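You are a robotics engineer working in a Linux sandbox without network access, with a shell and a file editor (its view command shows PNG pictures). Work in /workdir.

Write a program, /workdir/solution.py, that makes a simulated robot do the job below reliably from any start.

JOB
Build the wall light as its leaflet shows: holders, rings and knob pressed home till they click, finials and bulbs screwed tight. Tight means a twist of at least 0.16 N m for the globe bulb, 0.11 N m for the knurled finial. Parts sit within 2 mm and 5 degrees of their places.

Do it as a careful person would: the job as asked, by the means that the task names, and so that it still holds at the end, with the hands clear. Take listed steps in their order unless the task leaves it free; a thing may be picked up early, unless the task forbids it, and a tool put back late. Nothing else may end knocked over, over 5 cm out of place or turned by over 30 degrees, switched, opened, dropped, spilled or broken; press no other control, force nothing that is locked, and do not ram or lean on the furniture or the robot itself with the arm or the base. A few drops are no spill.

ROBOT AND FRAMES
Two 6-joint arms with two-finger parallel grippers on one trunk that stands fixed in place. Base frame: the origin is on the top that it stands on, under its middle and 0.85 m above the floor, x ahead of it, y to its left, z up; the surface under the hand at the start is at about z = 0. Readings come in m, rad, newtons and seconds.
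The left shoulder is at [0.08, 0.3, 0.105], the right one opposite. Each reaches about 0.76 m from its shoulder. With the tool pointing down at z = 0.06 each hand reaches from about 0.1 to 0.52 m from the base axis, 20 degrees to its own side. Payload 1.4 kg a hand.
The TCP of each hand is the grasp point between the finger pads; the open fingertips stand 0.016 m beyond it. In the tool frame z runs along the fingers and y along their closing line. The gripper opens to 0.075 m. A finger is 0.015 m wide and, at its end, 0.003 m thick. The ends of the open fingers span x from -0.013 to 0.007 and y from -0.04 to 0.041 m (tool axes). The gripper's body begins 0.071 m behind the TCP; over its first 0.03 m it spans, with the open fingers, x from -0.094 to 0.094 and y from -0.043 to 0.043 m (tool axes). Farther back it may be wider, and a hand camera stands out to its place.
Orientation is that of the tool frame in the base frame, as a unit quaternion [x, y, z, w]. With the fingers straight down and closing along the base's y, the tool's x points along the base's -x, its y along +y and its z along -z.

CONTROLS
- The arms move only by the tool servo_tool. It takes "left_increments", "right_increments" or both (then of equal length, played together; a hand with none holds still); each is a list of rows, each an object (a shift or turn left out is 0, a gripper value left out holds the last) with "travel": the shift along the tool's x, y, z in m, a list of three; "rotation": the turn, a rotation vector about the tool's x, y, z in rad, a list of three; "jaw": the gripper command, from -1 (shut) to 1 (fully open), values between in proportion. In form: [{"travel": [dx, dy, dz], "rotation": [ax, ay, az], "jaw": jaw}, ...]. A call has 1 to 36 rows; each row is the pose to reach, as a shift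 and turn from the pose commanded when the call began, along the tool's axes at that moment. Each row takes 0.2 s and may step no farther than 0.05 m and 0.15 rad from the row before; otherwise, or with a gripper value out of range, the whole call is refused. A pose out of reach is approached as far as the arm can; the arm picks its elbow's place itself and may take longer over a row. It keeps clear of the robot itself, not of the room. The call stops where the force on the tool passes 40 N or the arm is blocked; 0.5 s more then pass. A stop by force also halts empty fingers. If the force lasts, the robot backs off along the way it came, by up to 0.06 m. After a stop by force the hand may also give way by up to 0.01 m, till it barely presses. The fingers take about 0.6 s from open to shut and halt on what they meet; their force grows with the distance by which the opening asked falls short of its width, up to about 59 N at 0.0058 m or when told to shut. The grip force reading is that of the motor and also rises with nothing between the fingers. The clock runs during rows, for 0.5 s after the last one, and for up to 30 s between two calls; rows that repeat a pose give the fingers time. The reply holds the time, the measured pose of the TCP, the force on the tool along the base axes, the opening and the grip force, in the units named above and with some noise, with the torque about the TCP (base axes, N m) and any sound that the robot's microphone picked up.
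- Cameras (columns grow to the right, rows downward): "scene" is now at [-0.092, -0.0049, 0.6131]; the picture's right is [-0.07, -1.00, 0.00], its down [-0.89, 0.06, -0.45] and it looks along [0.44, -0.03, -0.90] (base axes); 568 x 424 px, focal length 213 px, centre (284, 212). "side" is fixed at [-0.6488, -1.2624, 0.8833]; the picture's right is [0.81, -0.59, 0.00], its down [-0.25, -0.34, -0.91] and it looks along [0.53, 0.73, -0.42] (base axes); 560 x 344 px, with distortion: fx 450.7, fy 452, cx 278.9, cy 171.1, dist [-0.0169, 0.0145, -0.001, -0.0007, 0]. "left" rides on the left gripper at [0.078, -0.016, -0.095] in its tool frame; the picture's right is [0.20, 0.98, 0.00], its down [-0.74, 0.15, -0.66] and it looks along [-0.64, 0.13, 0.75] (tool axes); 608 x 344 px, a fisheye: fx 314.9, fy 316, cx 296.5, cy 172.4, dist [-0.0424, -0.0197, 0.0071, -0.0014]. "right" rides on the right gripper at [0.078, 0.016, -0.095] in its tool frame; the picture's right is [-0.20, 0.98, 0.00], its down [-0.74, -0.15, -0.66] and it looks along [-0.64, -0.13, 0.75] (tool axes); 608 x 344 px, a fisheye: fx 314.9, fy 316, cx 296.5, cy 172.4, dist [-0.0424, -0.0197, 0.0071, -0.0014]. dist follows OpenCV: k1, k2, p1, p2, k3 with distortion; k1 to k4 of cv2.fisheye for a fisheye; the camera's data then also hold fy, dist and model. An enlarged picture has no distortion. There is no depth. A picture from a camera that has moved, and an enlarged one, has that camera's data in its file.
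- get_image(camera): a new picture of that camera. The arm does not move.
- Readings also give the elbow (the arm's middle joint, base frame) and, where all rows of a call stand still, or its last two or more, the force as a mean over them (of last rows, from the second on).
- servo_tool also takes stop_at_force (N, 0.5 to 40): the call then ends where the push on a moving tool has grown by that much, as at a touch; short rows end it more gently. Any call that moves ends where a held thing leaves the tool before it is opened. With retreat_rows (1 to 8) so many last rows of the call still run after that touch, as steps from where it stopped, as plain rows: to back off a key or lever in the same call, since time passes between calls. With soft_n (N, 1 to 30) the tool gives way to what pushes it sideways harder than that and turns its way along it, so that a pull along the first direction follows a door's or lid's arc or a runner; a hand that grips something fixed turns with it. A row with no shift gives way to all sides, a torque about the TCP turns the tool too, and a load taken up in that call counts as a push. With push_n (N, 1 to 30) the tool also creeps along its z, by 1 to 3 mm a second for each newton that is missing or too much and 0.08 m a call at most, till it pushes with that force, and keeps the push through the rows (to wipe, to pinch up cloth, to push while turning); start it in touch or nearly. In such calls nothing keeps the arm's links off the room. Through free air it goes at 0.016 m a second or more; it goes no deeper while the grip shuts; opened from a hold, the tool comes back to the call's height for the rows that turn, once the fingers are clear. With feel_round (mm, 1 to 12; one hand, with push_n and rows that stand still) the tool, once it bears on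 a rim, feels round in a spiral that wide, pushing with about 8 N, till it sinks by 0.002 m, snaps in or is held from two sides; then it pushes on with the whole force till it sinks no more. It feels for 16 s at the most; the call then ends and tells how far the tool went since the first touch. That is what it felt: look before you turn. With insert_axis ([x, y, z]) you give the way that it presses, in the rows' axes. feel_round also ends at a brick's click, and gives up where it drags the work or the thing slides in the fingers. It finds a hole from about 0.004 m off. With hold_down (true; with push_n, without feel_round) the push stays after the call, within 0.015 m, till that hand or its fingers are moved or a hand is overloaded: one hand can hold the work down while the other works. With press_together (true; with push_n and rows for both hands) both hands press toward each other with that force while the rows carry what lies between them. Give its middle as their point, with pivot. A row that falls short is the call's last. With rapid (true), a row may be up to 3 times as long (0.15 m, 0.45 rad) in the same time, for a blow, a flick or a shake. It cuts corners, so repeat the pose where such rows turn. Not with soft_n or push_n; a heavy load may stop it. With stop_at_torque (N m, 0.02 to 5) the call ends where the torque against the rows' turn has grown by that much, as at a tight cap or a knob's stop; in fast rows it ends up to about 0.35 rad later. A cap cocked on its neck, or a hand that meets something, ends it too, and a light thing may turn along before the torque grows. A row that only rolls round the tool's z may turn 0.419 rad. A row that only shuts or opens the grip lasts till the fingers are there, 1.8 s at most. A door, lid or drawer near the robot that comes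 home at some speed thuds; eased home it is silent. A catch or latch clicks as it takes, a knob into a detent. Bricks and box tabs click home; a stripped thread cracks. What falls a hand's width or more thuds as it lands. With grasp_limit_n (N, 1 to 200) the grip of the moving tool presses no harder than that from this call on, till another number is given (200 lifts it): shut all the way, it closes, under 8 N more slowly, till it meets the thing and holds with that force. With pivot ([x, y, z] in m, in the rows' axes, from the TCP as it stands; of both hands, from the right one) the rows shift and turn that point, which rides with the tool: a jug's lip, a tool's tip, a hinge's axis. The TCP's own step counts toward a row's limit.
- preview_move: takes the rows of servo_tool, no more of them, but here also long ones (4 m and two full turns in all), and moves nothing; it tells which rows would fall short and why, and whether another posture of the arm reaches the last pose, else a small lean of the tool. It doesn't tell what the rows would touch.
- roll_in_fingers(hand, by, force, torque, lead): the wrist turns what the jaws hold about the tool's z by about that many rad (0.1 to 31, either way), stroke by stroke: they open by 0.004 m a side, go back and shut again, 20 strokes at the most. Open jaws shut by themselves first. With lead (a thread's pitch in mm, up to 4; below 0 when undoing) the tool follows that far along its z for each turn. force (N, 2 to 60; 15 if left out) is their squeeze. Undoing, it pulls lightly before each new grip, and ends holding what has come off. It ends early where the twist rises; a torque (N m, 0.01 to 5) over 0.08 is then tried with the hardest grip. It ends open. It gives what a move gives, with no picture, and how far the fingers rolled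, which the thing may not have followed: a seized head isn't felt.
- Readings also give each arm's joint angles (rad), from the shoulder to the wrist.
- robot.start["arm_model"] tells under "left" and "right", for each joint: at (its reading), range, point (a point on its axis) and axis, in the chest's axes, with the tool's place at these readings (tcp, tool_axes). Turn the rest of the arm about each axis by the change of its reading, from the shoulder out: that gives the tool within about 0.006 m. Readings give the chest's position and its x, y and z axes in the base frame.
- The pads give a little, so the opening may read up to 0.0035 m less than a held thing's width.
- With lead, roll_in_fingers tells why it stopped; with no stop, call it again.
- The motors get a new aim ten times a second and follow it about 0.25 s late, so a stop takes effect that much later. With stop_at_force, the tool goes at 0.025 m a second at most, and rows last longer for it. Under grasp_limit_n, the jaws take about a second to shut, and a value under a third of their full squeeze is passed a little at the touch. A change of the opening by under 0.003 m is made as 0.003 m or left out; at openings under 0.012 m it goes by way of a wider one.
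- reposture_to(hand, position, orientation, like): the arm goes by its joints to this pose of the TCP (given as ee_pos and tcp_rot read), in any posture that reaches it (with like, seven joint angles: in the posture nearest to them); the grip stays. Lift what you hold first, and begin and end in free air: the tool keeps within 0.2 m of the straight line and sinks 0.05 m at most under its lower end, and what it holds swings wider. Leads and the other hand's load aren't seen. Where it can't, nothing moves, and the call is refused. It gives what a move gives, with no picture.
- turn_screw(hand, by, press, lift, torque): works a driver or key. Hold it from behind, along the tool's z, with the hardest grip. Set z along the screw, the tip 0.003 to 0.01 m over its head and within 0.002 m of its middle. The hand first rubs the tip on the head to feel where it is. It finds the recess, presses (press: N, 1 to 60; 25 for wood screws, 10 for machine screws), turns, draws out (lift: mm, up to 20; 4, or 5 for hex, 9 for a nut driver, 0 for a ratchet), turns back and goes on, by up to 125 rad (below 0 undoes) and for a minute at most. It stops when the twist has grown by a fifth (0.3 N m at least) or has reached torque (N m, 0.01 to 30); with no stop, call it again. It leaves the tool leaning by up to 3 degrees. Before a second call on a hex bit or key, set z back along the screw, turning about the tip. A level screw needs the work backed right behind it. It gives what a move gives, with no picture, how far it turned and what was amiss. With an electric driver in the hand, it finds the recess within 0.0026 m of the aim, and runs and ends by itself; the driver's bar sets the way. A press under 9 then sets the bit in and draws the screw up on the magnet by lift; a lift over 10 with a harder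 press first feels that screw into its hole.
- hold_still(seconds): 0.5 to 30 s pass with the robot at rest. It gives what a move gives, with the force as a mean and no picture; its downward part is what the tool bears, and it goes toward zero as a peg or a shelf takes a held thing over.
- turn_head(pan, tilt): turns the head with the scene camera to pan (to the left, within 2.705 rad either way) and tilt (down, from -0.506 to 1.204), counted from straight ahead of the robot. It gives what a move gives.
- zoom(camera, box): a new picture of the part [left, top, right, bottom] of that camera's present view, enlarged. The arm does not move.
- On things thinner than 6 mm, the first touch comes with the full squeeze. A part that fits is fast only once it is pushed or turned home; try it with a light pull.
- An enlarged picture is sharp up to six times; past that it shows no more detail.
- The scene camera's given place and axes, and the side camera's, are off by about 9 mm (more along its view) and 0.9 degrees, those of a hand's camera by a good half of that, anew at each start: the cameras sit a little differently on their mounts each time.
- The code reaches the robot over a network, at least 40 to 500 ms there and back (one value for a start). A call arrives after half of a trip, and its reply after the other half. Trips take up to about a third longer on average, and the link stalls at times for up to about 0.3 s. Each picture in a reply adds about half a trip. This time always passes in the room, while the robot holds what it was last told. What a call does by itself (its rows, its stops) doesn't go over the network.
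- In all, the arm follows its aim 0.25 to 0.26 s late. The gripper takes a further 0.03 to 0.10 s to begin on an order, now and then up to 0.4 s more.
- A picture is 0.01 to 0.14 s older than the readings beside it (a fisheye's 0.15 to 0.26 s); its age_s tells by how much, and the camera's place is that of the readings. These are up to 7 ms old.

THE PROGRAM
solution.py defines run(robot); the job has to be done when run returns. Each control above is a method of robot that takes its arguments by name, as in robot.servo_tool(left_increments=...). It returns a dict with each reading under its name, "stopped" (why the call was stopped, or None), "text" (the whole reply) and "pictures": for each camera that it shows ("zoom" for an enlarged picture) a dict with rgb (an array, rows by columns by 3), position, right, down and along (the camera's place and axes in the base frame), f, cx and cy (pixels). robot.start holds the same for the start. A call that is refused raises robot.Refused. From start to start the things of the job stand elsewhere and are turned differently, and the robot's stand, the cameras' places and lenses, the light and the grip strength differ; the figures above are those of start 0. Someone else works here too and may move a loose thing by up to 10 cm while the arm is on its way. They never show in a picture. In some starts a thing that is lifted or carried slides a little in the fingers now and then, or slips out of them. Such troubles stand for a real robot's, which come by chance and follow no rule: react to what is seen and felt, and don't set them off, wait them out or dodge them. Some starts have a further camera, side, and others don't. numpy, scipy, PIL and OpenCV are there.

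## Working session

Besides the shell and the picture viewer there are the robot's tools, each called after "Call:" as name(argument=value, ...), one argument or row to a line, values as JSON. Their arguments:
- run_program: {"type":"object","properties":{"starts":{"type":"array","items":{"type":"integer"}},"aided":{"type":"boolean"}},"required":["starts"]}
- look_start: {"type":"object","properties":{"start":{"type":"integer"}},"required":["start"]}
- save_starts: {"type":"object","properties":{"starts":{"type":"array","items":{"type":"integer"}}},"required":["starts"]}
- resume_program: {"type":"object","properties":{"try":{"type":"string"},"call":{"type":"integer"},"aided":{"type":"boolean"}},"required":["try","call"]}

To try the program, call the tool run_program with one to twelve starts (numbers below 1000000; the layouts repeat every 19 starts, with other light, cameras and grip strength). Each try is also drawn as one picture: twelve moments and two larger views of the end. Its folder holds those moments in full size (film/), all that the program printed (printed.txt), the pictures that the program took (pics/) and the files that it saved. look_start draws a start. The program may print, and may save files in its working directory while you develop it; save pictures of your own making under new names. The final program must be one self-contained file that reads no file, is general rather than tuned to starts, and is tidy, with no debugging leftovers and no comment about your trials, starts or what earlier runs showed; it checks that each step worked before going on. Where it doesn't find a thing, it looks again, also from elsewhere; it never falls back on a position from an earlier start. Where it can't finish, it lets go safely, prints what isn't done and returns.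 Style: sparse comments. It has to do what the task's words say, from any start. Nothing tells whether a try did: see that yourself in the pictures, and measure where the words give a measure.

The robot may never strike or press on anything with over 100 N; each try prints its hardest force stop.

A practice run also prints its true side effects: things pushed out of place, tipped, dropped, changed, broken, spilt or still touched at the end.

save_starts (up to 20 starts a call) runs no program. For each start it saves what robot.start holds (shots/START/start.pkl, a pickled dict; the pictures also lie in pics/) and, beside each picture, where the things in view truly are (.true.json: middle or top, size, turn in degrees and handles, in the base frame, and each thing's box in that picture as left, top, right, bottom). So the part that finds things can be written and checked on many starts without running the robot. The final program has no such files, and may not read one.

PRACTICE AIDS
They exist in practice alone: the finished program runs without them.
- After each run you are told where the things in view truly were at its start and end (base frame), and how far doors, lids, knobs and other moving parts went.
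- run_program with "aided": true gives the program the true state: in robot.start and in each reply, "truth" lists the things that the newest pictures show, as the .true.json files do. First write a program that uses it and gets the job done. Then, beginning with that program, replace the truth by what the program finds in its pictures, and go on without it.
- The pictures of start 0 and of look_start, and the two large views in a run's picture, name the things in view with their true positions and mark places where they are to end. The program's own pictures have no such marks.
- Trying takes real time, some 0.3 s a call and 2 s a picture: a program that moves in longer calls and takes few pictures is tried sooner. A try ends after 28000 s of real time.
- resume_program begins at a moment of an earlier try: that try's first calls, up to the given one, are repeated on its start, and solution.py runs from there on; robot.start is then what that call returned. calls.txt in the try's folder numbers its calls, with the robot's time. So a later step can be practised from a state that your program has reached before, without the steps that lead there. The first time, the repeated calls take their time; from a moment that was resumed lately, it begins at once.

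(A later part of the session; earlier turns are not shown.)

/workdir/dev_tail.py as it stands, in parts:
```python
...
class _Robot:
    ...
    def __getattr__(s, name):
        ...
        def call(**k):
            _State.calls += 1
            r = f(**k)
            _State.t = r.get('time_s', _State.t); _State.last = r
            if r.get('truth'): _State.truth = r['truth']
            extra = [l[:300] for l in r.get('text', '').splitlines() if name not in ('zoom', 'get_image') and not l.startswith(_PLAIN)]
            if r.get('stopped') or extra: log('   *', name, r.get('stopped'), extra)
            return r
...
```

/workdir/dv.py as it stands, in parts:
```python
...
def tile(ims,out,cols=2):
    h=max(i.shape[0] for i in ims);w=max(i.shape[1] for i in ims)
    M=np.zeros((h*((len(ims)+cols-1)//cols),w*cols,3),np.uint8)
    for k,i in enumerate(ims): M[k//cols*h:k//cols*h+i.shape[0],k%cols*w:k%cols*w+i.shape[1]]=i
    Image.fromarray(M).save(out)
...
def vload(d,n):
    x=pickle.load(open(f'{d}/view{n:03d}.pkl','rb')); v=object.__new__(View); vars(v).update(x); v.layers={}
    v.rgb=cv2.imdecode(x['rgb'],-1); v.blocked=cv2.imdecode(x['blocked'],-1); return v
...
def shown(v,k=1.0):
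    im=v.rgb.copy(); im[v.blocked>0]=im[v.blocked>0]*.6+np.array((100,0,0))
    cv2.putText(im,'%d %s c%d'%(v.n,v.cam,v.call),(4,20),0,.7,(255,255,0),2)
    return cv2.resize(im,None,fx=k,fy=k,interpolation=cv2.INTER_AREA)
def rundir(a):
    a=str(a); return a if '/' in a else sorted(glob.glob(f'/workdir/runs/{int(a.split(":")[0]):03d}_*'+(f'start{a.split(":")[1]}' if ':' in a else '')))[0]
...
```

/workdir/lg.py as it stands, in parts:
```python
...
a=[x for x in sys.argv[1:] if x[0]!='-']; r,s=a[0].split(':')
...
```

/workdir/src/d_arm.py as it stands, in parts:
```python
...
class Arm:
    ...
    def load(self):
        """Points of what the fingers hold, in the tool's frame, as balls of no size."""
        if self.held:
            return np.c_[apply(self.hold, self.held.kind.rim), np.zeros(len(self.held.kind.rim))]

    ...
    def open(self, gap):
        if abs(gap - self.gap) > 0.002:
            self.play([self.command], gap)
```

```bash
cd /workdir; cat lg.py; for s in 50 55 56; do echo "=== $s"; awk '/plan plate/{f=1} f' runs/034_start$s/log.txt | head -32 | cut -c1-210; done
```

```text
# python3 lg.py run:start [from_call [to_call]] [-a] : condensed log
import sys,glob,re
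a=[x for x in sys.argv[1:] if x[0]!='-']; r,s=a[0].split(':')
d=sorted(glob.glob(f'/workdir/runs/{int(r):03d}_start{s}'))[0]
lo=int(a[1]) if len(a)>1 else 0; hi=int(a[2]) if len(a)>2 else 10**9
skip=() if '-a' in sys.argv else ('sight ','fingers','model ','stroke','at part None','gripped','checkpoint','press ','lower ','heard: snap','board 0','board [','place 0','probe','torque grew','set down','held ')
if '-b' in sys.argv: skip+=('refind','sweep','score')
for l in open(d+'/log.txt'):
    m=re.match(r'\s*(\d+)\s+([\d.]+)\s+([\d.]+) (.*)',l)
    if not m:
        if 'Error' in l or 'File' in l: print(l[:150].rstrip())
        continue
    if lo<=int(m[1])<=hi and not any(k in m[4] for k in skip):
        t=re.sub(r'np.float64\(([^)]*)\)',r'\1',m[4]); t=re.sub(r'(\d+\.\d{3})\d+',r'\1',t); t=re.sub(r' +',' ',t).replace('[ ','[').replace(' ]',']')
        print(m[1],t[:150])
=== 50
 231  423.9  51.8 plan plate left direct cost 0.92 [396.91 590.13  11.48] lean 6 0.55 0.062 0.26 0.066 [268.28 299.4   36.  ] 0.001
 232  428.5  51.9    * servo_tool None ['stops so far: 1, the hardest at 40 N']
 233  428.5  52.0 refind plate [np.float64(0.88)] [-0.3  -0.93 -0.33] [-0.  0.  1.] True
 234  430.6  52.0    * servo_tool None ['stops so far: 1, the hardest at 40 N']
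 235  431.5  52.0    * servo_tool None ['stops so far: 1, the hardest at 40 N']
 236  432.4  52.0    * servo_tool None ['stops so far: 1, the hardest at 40 N']
 237  434.1  52.0    * servo_tool None ['stops so far: 1, the hardest at 40 N']
 238  435.0  52.0    * servo_tool None ['stops so far: 1, the hardest at 40 N']
 238  435.0  52.0 at part None [-0.34  0.84  2.82] [4.3 3.3 3.3]
 239  435.9  52.0    * servo_tool None ['stops so far: 1, the hardest at 40 N']
 240  437.2  52.0    * servo_tool None ['stops so far: 1, the hardest at 40 N']
 240  437.2  52.0 gripped 0.0559 31.7 [-0.55 -0.52 -1.24]
 241  439.1  52.0    * servo_tool None ['stops so far: 1, the hardest at 40 N']
 242  442.9  52.1    * servo_tool None ['stops so far: 1, the hardest at 40 N']
 243  442.9  52.2 held plate 0.92 311 [ 0.13  0.1   1.1  -5.74 -5.95  3.2 ]
 244  442.9  52.4 board 0.2 89 [-0.17  0.34 -0.22  0.62 -0.01  2.5 ]
 244  442.9  52.7 board 0.2 89 [-0.19  0.36 -0.18  0.55 -0.04  2.58]
 245  446.3  52.8    * servo_tool None ['stops so far: 1, the hardest at 40 N']
 246  446.3  53.1 board 0.73 615 [ 0.53 -0.34 -0.15 -0.3   0.29  2.67]
 247  450.6  54.8    * servo_tool None ['stops so far: 1, the hardest at 40 N']
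 248  450.6  54.9 board 0.21 95 [-0.78  0.37 -0.17  0.55 -0.51 -1.18]
 249  452.8  54.9    * servo_tool None ['stops so far: 1, the hardest at 40 N']
 250  453.7  54.9    * servo_tool None ['stops so far: 1, the hardest at 40 N']
 251  454.6  54.9    * servo_tool None ['stops so far: 1, the hardest at 40 N']
 252  456.7  54.9    * servo_tool None ['stops so far: 1, the hardest at 40 N']
 252  456.7  54.9 probe [ 0.27 -0.06 33.39] [ 1.04  0.2  27.42] 30.500000000000004 [-0.1 -1.   1. ]
 253  458.6  54.9    * servo_tool None ['stops so far: 1, the hardest at 40 N']
 254  461.7  55.0    * servo_tool None ['stops so far: 1, the hardest at 40 N']
 254  461.7  55.0 lower [ 1.09  0.17 22.37] [-0.7  0.8 24.5]
 255  465.2  55.0    * servo_tool None ['stops so far: 1, the hardest at 40 N']
 255  465.2  55.0 lower [ 0.08  0.04 19.71] [-0.1  0.7 26.2]
 256  467.2  55.0    * servo_tool None ['stops so far: 1, the hardest at 40 N']
=== 55
 236  502.0  67.1 plan plate left direct cost 1.03 [403.54 390.62  14.49] lean 0 0.69 0.072 0.18 0.066 [315.77  92.88  36.  ] 0.001
 238  508.8  67.3 refind plate [np.float64(0.77)] [ 1.2  -0.06  1.51] [0. 0. 1.] True
 243  516.3  67.3 at part None [-0.01 -0.35  0.31] [ 0.9 -0.1  1.5]
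 244  518.2  67.3 gripped 0.0558 34.0 [-0.05  0.19 -0.74]
 247  526.5  67.9 held plate 0.81 279 [-0.21 -0.15  0.03  3.17 -9.22 -1.74]
 248  526.5  68.1 board 0.19 85 [-0.69  1.14 -0.13  0.34 -0.36  4.2 ]
 248  526.5  68.5 board 0.19 85 [-0.77  1.18  0.01  0.18 -0.33  4.38]
 250  530.6  68.8 board 0.72 599 [-1.03  0.1   0.66  2.81 -0.5   2.98]
 252  533.9  69.1 board 0.21 86 [ 0.32  1.35  0.11  0.11 -0.48  1.47]
 257  541.5  69.1 probe [-0.12  0.87 33.24] [-0.26  0.7  32.  ] 30.500000000000004 [ 3.9 -2.7 10.6]
 262  549.4  69.1 probe [ 0.25  0.01 33.14] [ 0.6  -0.11 31.5 ] 30.500000000000004 [ 1.  -3.6  7. ]
 264  553.8  69.2 probe [-0.08  0.66 32.63] [ 0.74 -0.08 31.68] 30.500000000000004 [ 4.  -3.3 10.2]
 267  559.3  69.2 probe [-0.55  0.31 33.43] [-0.24 -0.07 31.46] 30.500000000000004 [ 1.8 -2.   7.9]
 271  565.9  69.2 probe [-0.55 -0.47 33.1 ] [-0.51 -1.47 25.48] 30.500000000000004 [ 2.  -2.4  4.2]
 273  571.4  69.2 lower [-0.39 -0.72 22.87] [ 1.5 -2.4 16.7]
 274  575.2  69.2 lower [-0.28 -0.49 22.43] [-0.1 -2.4 17.8]
 276  578.4  69.2 release 0.068 0.0678
 278  580.6  69.4 board 0.38 169 [ 0.43 -1.46 -0.17  4.24 -1.34 -3.42]
 278  580.6  69.5 place 0.33 79 [-0.15 -0.76 22.8   3.77 -6.69 -0.01]
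 280  583.5  69.7 board 0.35 167 [-0.56  0.55 -0.47  2.41 -0.93  0.34]
 280  583.5  70.3 board 0.35 166 [-0.57  0.55 -0.46  2.37 -0.95  0.38]
 280  583.5  70.3 FAILED plate (0.0, 0.013) None
 282  586.3  74.9 fallen 0.89 [315.  93.  61.] [-0.08  0.08  0.99]; 0.90 [315.  93.  61.] [-0.07  0.08  0.99]; 0.90 [315.  93.  61.] [-0.07  0.08  0.99]; 0.90 [315.  93.  61.] [-0.07  0.08  0.99];
 282  586.3  74.9 retake left [315.19  93.07  61.06]
 284  593.6  75.2 refind plate [np.float64(0.86)] [0.02 0.28 2.65] [-0.06  0.08  0.99] True
 286  597.0  75.5 refind plate [np.float64(0.89)] [ 0.34 -1.1  -2.58] [-0.06  0.08  0.99] True
 291  604.8  75.5 at part None [ 0.15 -0.34 -0.59] [ 3.5 -1.   2.7]
 292  606.6  75.5 gripped 0.0558 34.5 [ 0.33 -0.35 -1.91]
 294  611.7  75.6 lower [-0.44  0.13 21.79] [ 1.2 -0.7 17.7]
 295  615.4  75.6 lower [-0.69  0.1  21.52] [-0.5 -0.4 18.9]
 297  618.5  75.6 release 0.068 0.0678
 299  620.8  75.8 board 0.38 171 [-0.01  0.43  0.09  6.06 -1.    0.43]
=== 56
 368  691.4  90.9 plan plate left direct cost 0.81 [410.04 595.38  14.34] lean 6 0.49 0.062 0.21 0.066 [291.19 306.64  36.  ] 0.001
 370  696.0  91.0 refind plate [np.float64(0.83)] [ 0.13 -0.49 -1.46] [-0.  0.  1.] True
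 377  704.3  91.0 at part None [-0.87 -0.72 -0.23] [4.4 3.6 1.7]
 380  707.4  91.0 gripped 0.0558 32.6 [-0.63 -0.84 -0.21]
 383  713.0  91.2 held plate 0.88 302 [-0.5   0.17  1.08 -2.93 -5.74  2.63]
 384  713.0  91.4 board 0.11 49 [-0.03  0.85 -0.26  0.31  0.55 -3.17]
 384  713.0  91.7 board 0.11 48 [-0.01  0.87 -0.29  0.16  0.49 -3.57]
 386  716.1  91.9 board 0.78 637 [-0.88  0.21  0.02 -1.63 -5.47 -2.78]
 388  718.8  92.1 board 0.08 36 [-0.   -0.02 -0.    0.    0.01 -0.61]
 391  723.8  92.1 probe [ 0.39  0.08 34.84] [ 0.54  0.31 22.94] 30.500000000000004 [-0.6  0.1  0.9]
 393  727.6  92.1 lower [-0.58  0.02  7.66] [ 1.  -0.1 12.1]
 394  729.7  92.1 lower [-0.45 -0.07  7.49] [ 0.5  0.2 15. ]
 396  732.3  92.2 release 0.068 0.0679
 398  734.4  92.4 board 0.67 297 [ 0.49  0.15 -0.53 -0.88  1.85  0.8 ]
 398  734.4  92.4 place 0.55 142 [ -0.38  -0.22   8.16   3.34 -26.42  -0.01]
 398  734.4  92.4 FAILED plate (0.0, 0.013) 0.008164133861842258
 398  734.4  92.5 retake left [291.88 306.42  44.16]
 400  736.3  92.6 refind plate [np.float64(0.46)] [-0.55  0.18  1.26] [-0.  0.  1.] True
 412  742.8  95.9    * preview_move None ['every row is in reach']
 427  773.9 100.9    * preview_move None ['every row is in reach']
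 459  849.9 109.7 TROUBLE no plate is to be found
 459  849.9 109.7     bulb [398.3  99.8  57. ] axis [-0.01  0.    1.  ] score 0.90 sharp 1644 
 459  849.9 109.7     bulb [425.6 -61.6  30.7] axis [-0.09  0.97  0.22] score 0.87 sharp 1448 
 459  849.9 109.7     bulb [394.7  16.   57.6] axis [-0.01  0.    1.  ] score 0.93 sharp 1497 
 459  849.9 109.7     finial [355.4 627.5  27.9] axis [0. 0. 1.] score 0.81 sharp 1954 
 459  849.9 109.7     finial [351.5 520.2  13.3] axis [-0.08  1.    0.06] score 0.81 sharp 2018 
 459  849.9 109.7     holder [365.3 338.3  47.5] axis [0. 0. 1.] score 0.96 sharp 5595 fitted
 459  849.9 109.7     holder [218.5 274.6  47.5] axis [0. 0. 1.] score 0.96 sharp 5659 fitted
 459  849.9 109.7     holder [291.9 306.4  47.5] axis [0. 0. 1.] score 0.96 sharp 5675 fitted
 459  849.9 109.7     knob [233.6 638.5  13.5] axis [ 0. -0.  1.] score 1.00 sharp 1902 
 459  849.9 109.7     ring [319.6 127.   11.9] axis [ 0. -0.  1.] score 0.91 sharp 1734 
 459  849.9 109.7     ring [335.5  44.2  12. ] axis [-0. -0.  1.] score 0.94 sharp 1562 
```

```bash
cd /workdir && sed -i "s/'set down','held ')/'set down','held ','stops so far')/" lg.py && sed -i "s/extra = \[l\[:300\] for l in r.get('text', '').splitlines() if /extra = [l[:300] for l in r.get('text', '').splitlines() if 'stops so far' not in l and 'every row is in' not in l and /" dev_tail.py && cat t_v2.py && python3 - <<'E'
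exec(open('/workdir/dv.py').read())
ims=[]
for s,calls in ((50,(248,259)),(55,(252,278)),(56,(388,398))):
    d=rundir(f'34:{s}')
    fs=[pickle.load(open(f,'rb')) for f in sorted(glob.glob(d+'/view*.pkl'))]
    for c in calls:
        x=min(fs,key=lambda x:abs(x['call']-c)); ims.append(shown(vload(d,x['n']),.7))
tile(ims[::2]+ims[1::2],'tmp/a.png',3)
E
```

```text
exec(open('/workdir/dv.py').read())
d=rundir(sys.argv[1]); lo,hi=int(sys.argv[2]),int(sys.argv[3])
cols=int(sys.argv[4]) if len(sys.argv)>4 else 4; k=float(sys.argv[5]) if len(sys.argv)>5 else .5
ims=[]
for f in sorted(glob.glob(d+'/view*.pkl')):
    x=pickle.load(open(f,'rb'))
    if lo<=x['call']<=hi: ims.append(shown(vload(d,x['n']),k))
tile(ims,'/workdir/tmp/a.png',cols); print(len(ims))
```

View /workdir/tmp/a.png

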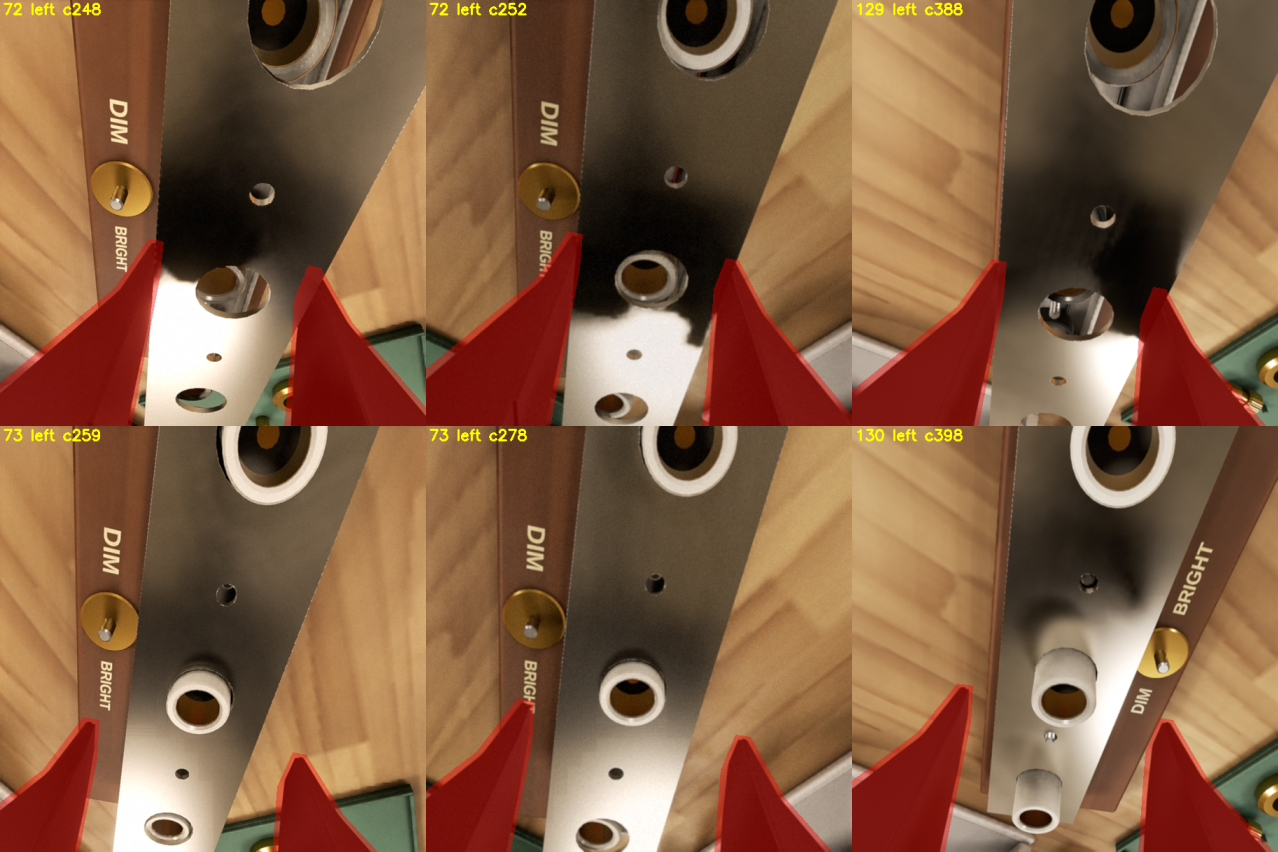

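```bash
cd /workdir && echo == 54; awk '/checkpoint shade1/{f=1} f' runs/034_start54/log.txt | head -34 | cut -c1-200 | sed -E 's/np.float64//g; s/ +/ /g'; echo == 52;  awk '/checkpoint holder1/{f=1} f' runs/034_start52/log.txt | head -48 | cut -c1-200| sed -E 's/np.float64//g; s/ +/ /g'
```

```text
== 54
 497 1164.5 63.1 == checkpoint shade1 call 497
 497 1164.5 63.4 plan shade left direct cost 0.21 [ 239.06 -121.77 13.68] lean 6 0.05 0.074 0.06 0.074 [369.12 198.13 63. ] 0.001
 499 1170.2 63.6 refind shade [(0.68)] [-0.17 0.89 -2.91] [0. 0. 1.] True
 504 1178.3 63.6 at part None [-0.75 0.41 0.8 ] [ 0.8 -0.8 0.7]
 505 1181.2 63.6 gripped 0.057 13.0 [-1.31 0.64 -1.26]
 508 1187.5 63.8 held shade 0.66 111 [ 0.72 -0.13 -1.72 -0.29 -50.87 0.06]
 509 1187.5 64.1 board 0.51 301 [ 0.3 -0.18 -0.49 0.65 0.26 4.66]
 514 1197.0 64.1 probe [-1.12 -0.42 18.48] [ 0.77 -0.61 11.53] 16.8 [ 1. -0.1 1.2]
 516 1200.4 64.2 lower [ 2.41 -1.58 3.6 ] [ 3. -1.4 6.5]
 517 1202.6 64.2 lower [ 2.53 -1.62 3.43] [ 1.9 -0.6 9.3]
 519 1205.3 64.2 release 0.07 0.07
 521 1207.5 64.6 board 0.56 330 [-0.59 0.36 -0.62 1.2 -0.4 -1.07]
 521 1207.5 64.6 place 0.19 23 [-0.69 0.49 3.28 -2.63 0.45 -0. ]
 523 1212.2 65.0 board 0.69 429 [ 0.03 0.25 -0.11 0.41 3.41 -1.84]
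 523 1212.2 65.1 place 0.53 69 [ 0.23 1.15 6.37 -3.71 2.32 -0. ]
 523 1212.2 65.1 FAILED shade (0.08, 0.013) 0.006372938093376163
 523 1212.2 65.2 retake left [369.59 198.25 69.37]
 525 1217.1 65.3 refind shade [(0.36)] [ 1.98 -1.98 -2.67] [-0. -0. 1.] True
 543 1247.5 66.0 * preview_move None ['every row is in reach']
 574 1331.0 67.1 * preview_move None ['every row is in reach']
 586 1357.2 67.4 TROUBLE no shade is to be found
 586 1357.2 67.4 bulb [400.4 52.1 56.3] axis [-0.01 0. 1. ] score 0.85 sharp 1593 
 586 1357.2 67.4 bulb [428. -51.7 30. ] axis [-0.66 0.66 0.36] score 0.89 sharp 1420 
 586 1357.2 67.4 bulb [ 396.5 -116.4 57.4] axis [-0.01 0.01 1. ] score 0.91 sharp 1480 
 586 1357.2 67.4 finial [370. 318.3 69. ] axis [0. 0. 1.] score 0.87 sharp 7101 fitted
 586 1357.2 67.4 finial [369.7 238.3 69. ] axis [0. 0. 1.] score 0.84 sharp 7040 fitted
 586 1357.2 67.4 holder [370.1 358.3 47.5] axis [0. 0. 1.] score 0.96 sharp 5612 fitted
 586 1357.2 67.4 holder [369.8 278.3 47.5] axis [0. 0. 1.] score 0.93 sharp 5558 fitted
 586 1357.2 67.4 holder [369.6 198.3 47.5] axis [0. 0. 1.] score 0.96 sharp 5564 fitted
 586 1357.2 67.4 knob [250.6 657.3 15.6] axis [-0. 0. 1.] score 0.93 sharp 1870 
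 586 1357.2 67.4 plate [369.8 278.3 36. ] axis [0. 0. 1.] score 0.97 sharp 2195 fitted
 586 1357.2 67.4 ring [321.8 77.9 14.1] axis [0. 0. 1.] score 0.94 sharp 1694 
 586 1357.2 67.4 ring [332.4 -79.2 14.9] axis [0. 0. 1.] score 0.76 sharp 1568 
 586 1357.2 67.4 ring [338.9 -12.1 14.6] axis [0. 0. 1.] score 0.99 sharp 1574 
== 52
 206 421.7 47.2 == checkpoint holder1 call 206
 206 421.7 48.1 plan holder left cost 2.50 [163.61 396.11 14.37] lean 54 0.76 0.041 0.62 0.041 [160. 597.65 25.3 ] 0.001
 207 421.7 48.1 * preview_move None ['every row is in reach']
 209 426.9 48.4 refind holder [(0.91), (0.9)] [-0.56 0.56 0.85] [-0.58 0.82 -0.05] False
 210 426.9 53.7 * preview_move None ["left hand would fall short: row 8, 9, 10, 11, 12, 13, 14, 15, 16, 17, 18, 19, 21, 22, 23 (row 8: the arm would meet the robot's body; short by 0.001 m and 0.
 210 426.9 54.5 plan holder left cost 2.89 [163.05 396.67 15.22] lean 60 0.71 0.041 0.75 0.041 [160. 597.65 25.3 ] 0.001
 211 426.9 54.5 * preview_move None ['every row is in reach']
 213 435.7 54.8 refind holder [(0.9), (0.89)] [0.05 0.38 0.05] [-0.57 0.82 -0.05] False
 214 435.7 54.9 * preview_move None ['every row is in reach']
 216 443.0 55.0 refind holder [(1.0)] [ 0.58 0.82 -0.29] [-0.59 0.81 -0.02] False
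 221 449.8 55.0 at part None [ 0.07 0.79 -0.29] [0.3 0. 0.1]
 222 451.9 55.0 gripped 0.0241 31.2 [ 0.06 -0.39 -0.71]
 224 453.9 55.1 * preview_move None ['every row is in reach']
 226 459.1 55.2 held holder 0.69 58 [-2.01 0.23 -0.12 -3.01 14.08 5.22]
 228 463.3 55.2 set down [1.24 3.54 3.5 ] [-1.9 0.4 2.8]
 229 464.5 55.2 release 0.037000000000000005 0.0372
 230 466.5 55.3 plan holder left direct cost 0.01 [161.36 601.48 25.3 ] lean 0 0.00 0.041 0.00 0.041 [247.53 220.29 47.5 ] 0.001
 232 470.7 55.5 refind holder [(0.97)] [-0.01 -0.04 0.43] [ 0. -0. 1.] True
 235 475.7 55.5 at part None [-0.25 -0.03 0.42] [1.2 0.2 3.2]
 236 477.7 55.5 gripped 0.0243 26.4 [-0.12 -0.03 -1.69]
 238 479.9 55.6 * preview_move None ['every row is in reach']
 240 484.7 55.7 held holder 0.5 52 [ 1.01 -0.53 2.62 -2.29 -49.29 -0.02]
 241 484.7 56.0 board 0.84 481 [-0.45 -0.53 0.43 -2.76 2.18 -0.07]
 246 493.2 56.0 * servo_tool None ['heard: snap']
 246 493.2 56.0 probe [ 0.46 -0.29 15.57] [-1.28 0.19 10.64] 9.799999999999999 [-0.6 0.6 20.6]
 251 500.9 56.0 probe [-1.32 0.77 11.66] [-1.28 0.71 10.74] 9.799999999999999 [ 1.4 -4.5 19.8]
 256 508.8 56.0 probe [-1.07 0.98 11.74] [-1.08 1. 10.82] 9.799999999999999 [ 0.6 -2.6 17. ]
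 258 513.6 56.0 probe [-1.02 0.78 11.55] [-1.07 0.61 10.79] 9.799999999999999 [ 0.7 -1.8 15.5]
 263 521.2 56.0 probe [-0.82 -0.01 12.09] [-0.98 -0.36 11.14] 9.799999999999999 [ 1.3 0.1 14.9]
 268 528.9 56.1 probe [-0.68 -0.2 12.18] [-0.55 -0.24 11.31] 9.799999999999999 [ 1.2 -2.5 12.9]
 271 532.3 56.2 held holder 0.65 71 [ -0.2 0.08 3.36 -12.99 2.11 -0.68]
 273 534.3 56.4 held holder 0.66 73 [-0.66 0.19 1.29 0.34 11.65 0. ]
 274 534.3 56.6 board 0.49 244 [-2.56 -0.68 2.38 1.06 0.23 2.58]
 279 542.7 56.7 probe [-0.1 0.49 12.75] [-0.36 0.69 5.61] 9.799999999999999 [-0.5 0.8 2.7]
 281 545.3 56.7 press 6 [-0.2 0.41 5.51] [ 2.4 -0.9 6.7] 0.0236
 282 547.3 56.7 press 12 [-0.08 0.34 5.11] [ 1.6 -0.8 12.1] 0.0236
 283 549.5 56.7 press 18 [-0.31 0.39 4.48] [ 0.3 0.6 16.9] 0.0236
 284 551.9 56.7 press 24 [-0.2 0.36 4.21] [ 0. -0.3 22.7] 0.0236
 285 554.5 56.7 press 29 [-0.31 0.43 3.71] [-0.7 -0.1 26.3] 0.0236
 286 557.4 56.7 press 33 [-2.25 1.25 1.69] [ 0.2 0.4 28.5] 0.0236
 288 560.8 56.7 release 0.037000000000000005 0.0366
 290 562.8 57.0 board 0.83 545 [ 3.21 0.23 0.08 0.03 -0.34 -7.27]
 290 562.8 57.0 place 0.85 124 [-0.16 -0.09 1.44 1.69 -8.95 -0. ]
 290 562.8 57.0 FAILED holder (0.08, 0.013) 0.0014357131203702744
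 290 562.8 57.1 retake left [247.86 221.59 48.94]
 292 565.0 57.3 refind holder [(0.71)] [ 1.01 -0.52 -0.2 ] [ 0. -0. 1.] True
 297 572.1 57.3 at part None [ 0.23 0.22 -0.12] [-0.1 -1.1 1.2]
 298 574.1 57.3 gripped 0.0241 25.7 [-0.1 0.58 -1.29]
```

```bash
cd /workdir && echo == 53; python3 lg.py 34:53 | grep -v score | tail -42; echo == 51; python3 lg.py 34:51 | grep -v "sharp" | tail -32
```

```text
== 53
123 refind holder [0.49, 0.49] [-1.1 0.15 0.98] [-0.93 0.37 0.] True
125 plan holder left cost 3.59 [258.32 443.93 20.13] lean 60 1.41 0.041 0.77 0.041 [320. 443.5 30.3] 0.001
127 refind holder [0.91, 0.93] [-0.09 -0.08 -1.14] [-0.93 0.36 -0.04] True
127 plan holder left cost 2.48 [258.23 443.85 18.99] lean -42 0.69 0.041 0.55 0.041 [320. 443.5 30.3] 0.001
129 refind holder [0.48] [0.46 0.08 -0.71] [-0.93 0.37 0.] True
131 plan holder left cost 3.62 [258.33 443.95 20.13] lean 60 1.43 0.041 0.77 0.041 [320. 443.5 30.3] 0.001
133 refind holder [0.92, 0.92] [-0.31 -0.19 -1.26] [-0.93 0.36 -0.04] True
133 plan holder left cost 2.48 [258.03 443.75 18.87] lean -42 0.69 0.041 0.55 0.041 [320. 443.5 30.3] 0.001
135 refind holder [0.48] [0.36 0.25 -0.46] [-0.93 0.37 0.] True
137 plan holder left cost 2.47 [258.8 443.84 21.29] lean -42 0.68 0.041 0.70 0.041 [320. 443.5 30.3] 0.001
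139 refind holder [0.92, 0.92] [-0.58 -0.23 -2.27] [-0.93 0.37 -0.04] True
141 refind holder [0.48] [0.37 0.1 -0.54] [-0.93 0.37 0.] True
143 plan holder left cost 3.54 [258.17 444.01 20.14] lean 60 1.35 0.041 0.77 0.041 [320. 443.5 30.3] 0.001
145 refind holder [0.87, 0.92] [0.03 -0.15 -1.07] [-0.93 0.36 -0.04] True
145 plan holder left cost 2.48 [258.21 443.86 19.06] lean -42 0.69 0.041 0.55 0.041 [320. 443.5 30.3] 0.001
147 refind holder [0.48] [0.19 0.03 -0.67] [-0.93 0.37 0.] True
149 plan holder left cost 3.58 [258.21 443.96 20.12] lean 60 1.39 0.041 0.77 0.041 [320. 443.5 30.3] 0.001
151 refind holder [0.87, 0.92] [0.18 -0.46 -0.94] [-0.93 0.36 -0.04] True
151 plan holder left cost 2.48 [258.4 443.51 19.18] lean -42 0.69 0.041 0.55 0.041 [320. 443.5 30.3] 0.001
153 refind holder [0.48] [0.05 0.47 -0.57] [-0.93 0.37 0.] True
155 plan holder left cost 2.46 [258.8 443.67 21.07] lean -42 0.68 0.041 0.70 0.041 [320. 443.5 30.3] 0.001
157 refind holder [0.92, 0.92] [-0.49 -0.22 -1.91] [-0.93 0.37 -0.04] True
159 refind holder [0.48] [0.19 0.5 -0.86] [-0.93 0.37 0.] True
161 plan holder left cost 3.68 [258.51 443.88 20.13] lean 60 1.49 0.041 0.77 0.041 [320. 443.5 30.3] 0.001
163 refind holder [0.92, 0.92] [0.02 0.09 -0.88] [-0.93 0.36 -0.04] True
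163 plan holder left cost 2.47 [258.52 443.97 19.24] lean -42 0.69 0.041 0.55 0.041 [320. 443.5 30.3] 0.001
165 refind holder [0.48] [-0.08 -0.1 -0.78] [-0.93 0.37 0.] True
167 plan holder left cost 3.61 [258.35 443.87 20.13] lean 60 1.42 0.041 0.77 0.041 [320. 443.5 30.3] 0.001
169 refind holder [0.88, 0.93] [0.05 0.03 -1.] [-0.93 0.36 -0.04] True
169 plan holder left cost 2.48 [258.4 443.9 19.13] lean -42 0.69 0.041 0.55 0.041 [320. 443.5 30.3] 0.001
171 refind holder [0.49] [0.24 -0.05 -0.82] [-0.93 0.37 0.] True
173 plan holder left cost 3.64 [258.45 443.91 20.] lean 60 1.45 0.041 0.77 0.041 [320. 443.5 30.3] 0.001
175 refind holder [0.92, 0.92] [-0.35 -0.06 -0.84] [-0.93 0.36 -0.04] True
175 plan holder left cost 2.48 [258.1 443.85 19.16] lean -42 0.69 0.041 0.55 0.041 [320. 443.5 30.3] 0.001
177 refind holder [0.48] [0.3 0.3 -0.7] [-0.93 0.37 0.] True
179 plan holder left cost 3.62 [258.32 443.58 20.12] lean 60 1.43 0.041 0.77 0.041 [320. 443.5 30.3] 0.001
181 refind holder [0.92, 0.92] [-0.09 0.4 -0.77] [-0.93 0.36 -0.04] True
181 plan holder left cost 2.47 [258.23 443.98 19.34] lean -42 0.69 0.041 0.55 0.041 [320. 443.5 30.3] 0.001
183 refind holder [0.48] [0.16 0.26 -0.94] [-0.93 0.37 0.] True
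183 TROUBLE the holder will not go home
184 left: ['2 x holder', '1 x plate', '2 x finial', '3 x rosette', '3 x shade', '3 x ring', '3 x bulb', '1 x knob']
185 end
== 51
251 plan holder left cost 2.27 [239.44 587.44 17.5] lean -42 0.54 0.041 0.47 0.041 [100. 567.77 25.3] 0.001
253 refind holder [0.65] [0.37 0.97 1.] [-0.54 -0.84 0.01] True
266 release 0.037 0.036
267 plan holder left direct cost 0.12 [101.05 567.18 25.3] lean 0 0.01 0.041 0.01 0.041 [193.71 223.03 47.5] 0.001
269 refind holder [0.95] [1.66 0.97 0.98] [0.01 -0.01 1.] True
277  * preview_move None ['every row is in reach']
288 release 0.037 0.036
290 DONE holder (0.08, 0.013) 0.000
290 plan plate left direct cost 0.84 [407.5 486.6 14.64] lean 0 0.53 0.072 0.16 0.066 [268.16 194.28 36.] 0.001
292 refind plate [0.83] [1.55 1.31 -1.9] [-0. 0. 1.] True
319 release 0.068 0.067
321 DONE plate (0.0, 0.013) 0.001
343  * preview_move None ['every row is in reach']
366  * preview_move None ['every row is in reach']
372 plan finial left cost 3.60 [284.9 534.24 12.32] lean -84 0.14 0.034 0.00 0.034 [240. 587.77 14.49] 0.001
374 refind finial [0.84] [-0.17 -2.7 2.1] [-0.96 -0.27 0.12] True
376 refind finial [0.88] [0.67 -0.2 0.8] [-0.95 -0.27 0.12] True
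387 release 0.029 0.03
388 plan finial left cost 2.26 [240.73 588.77 14.49] lean -42 0.39 0.034 0.47 0.034 [100. 567.77 25.] 0.001
390 refind finial [0.8] [-0.63 1.57 0.2] [-0.55 -0.83 0.09] True
404 release 0.029 0.029
405 plan finial left direct cost 0.01 [99.63 567.44 25.] lean 0 0.01 0.034 0.01 0.034 [304.91 179.52 69.] 0.001
407 refind finial [0.83] [0.73 1.56 0.06] [0.01 -0. 1.] True
421 sweep -0.6 0.6
558 release 0.029 0.027
560 DONE finial (-0.04, 0.013) 0.000
560 plan finial left cost 4.31 [302.18 538.84 14.84] lean 78 0.09 0.034 0.37 0.034 [240. 567.77 14.57] 0.001
562 refind finial [None] None None None
604  * preview_move None ['every row is in reach']
624 TROUBLE no finial is to be found
625 left: ['1 x finial', '3 x rosette', '3 x shade', '3 x ring', '3 x bulb', '1 x knob']
626 end
```

```bash
cd /workdir && wc -l src/*.py
```

```text
   195 src/a_geom.py
   373 src/b_vision.py
   291 src/c_parts.py
   237 src/d_arm.py
   143 src/e_space.py
   261 src/f_bench.py
   156 src/g_survey.py
   362 src/h_handler.py
   246 src/i_job.py
  2264 total
```

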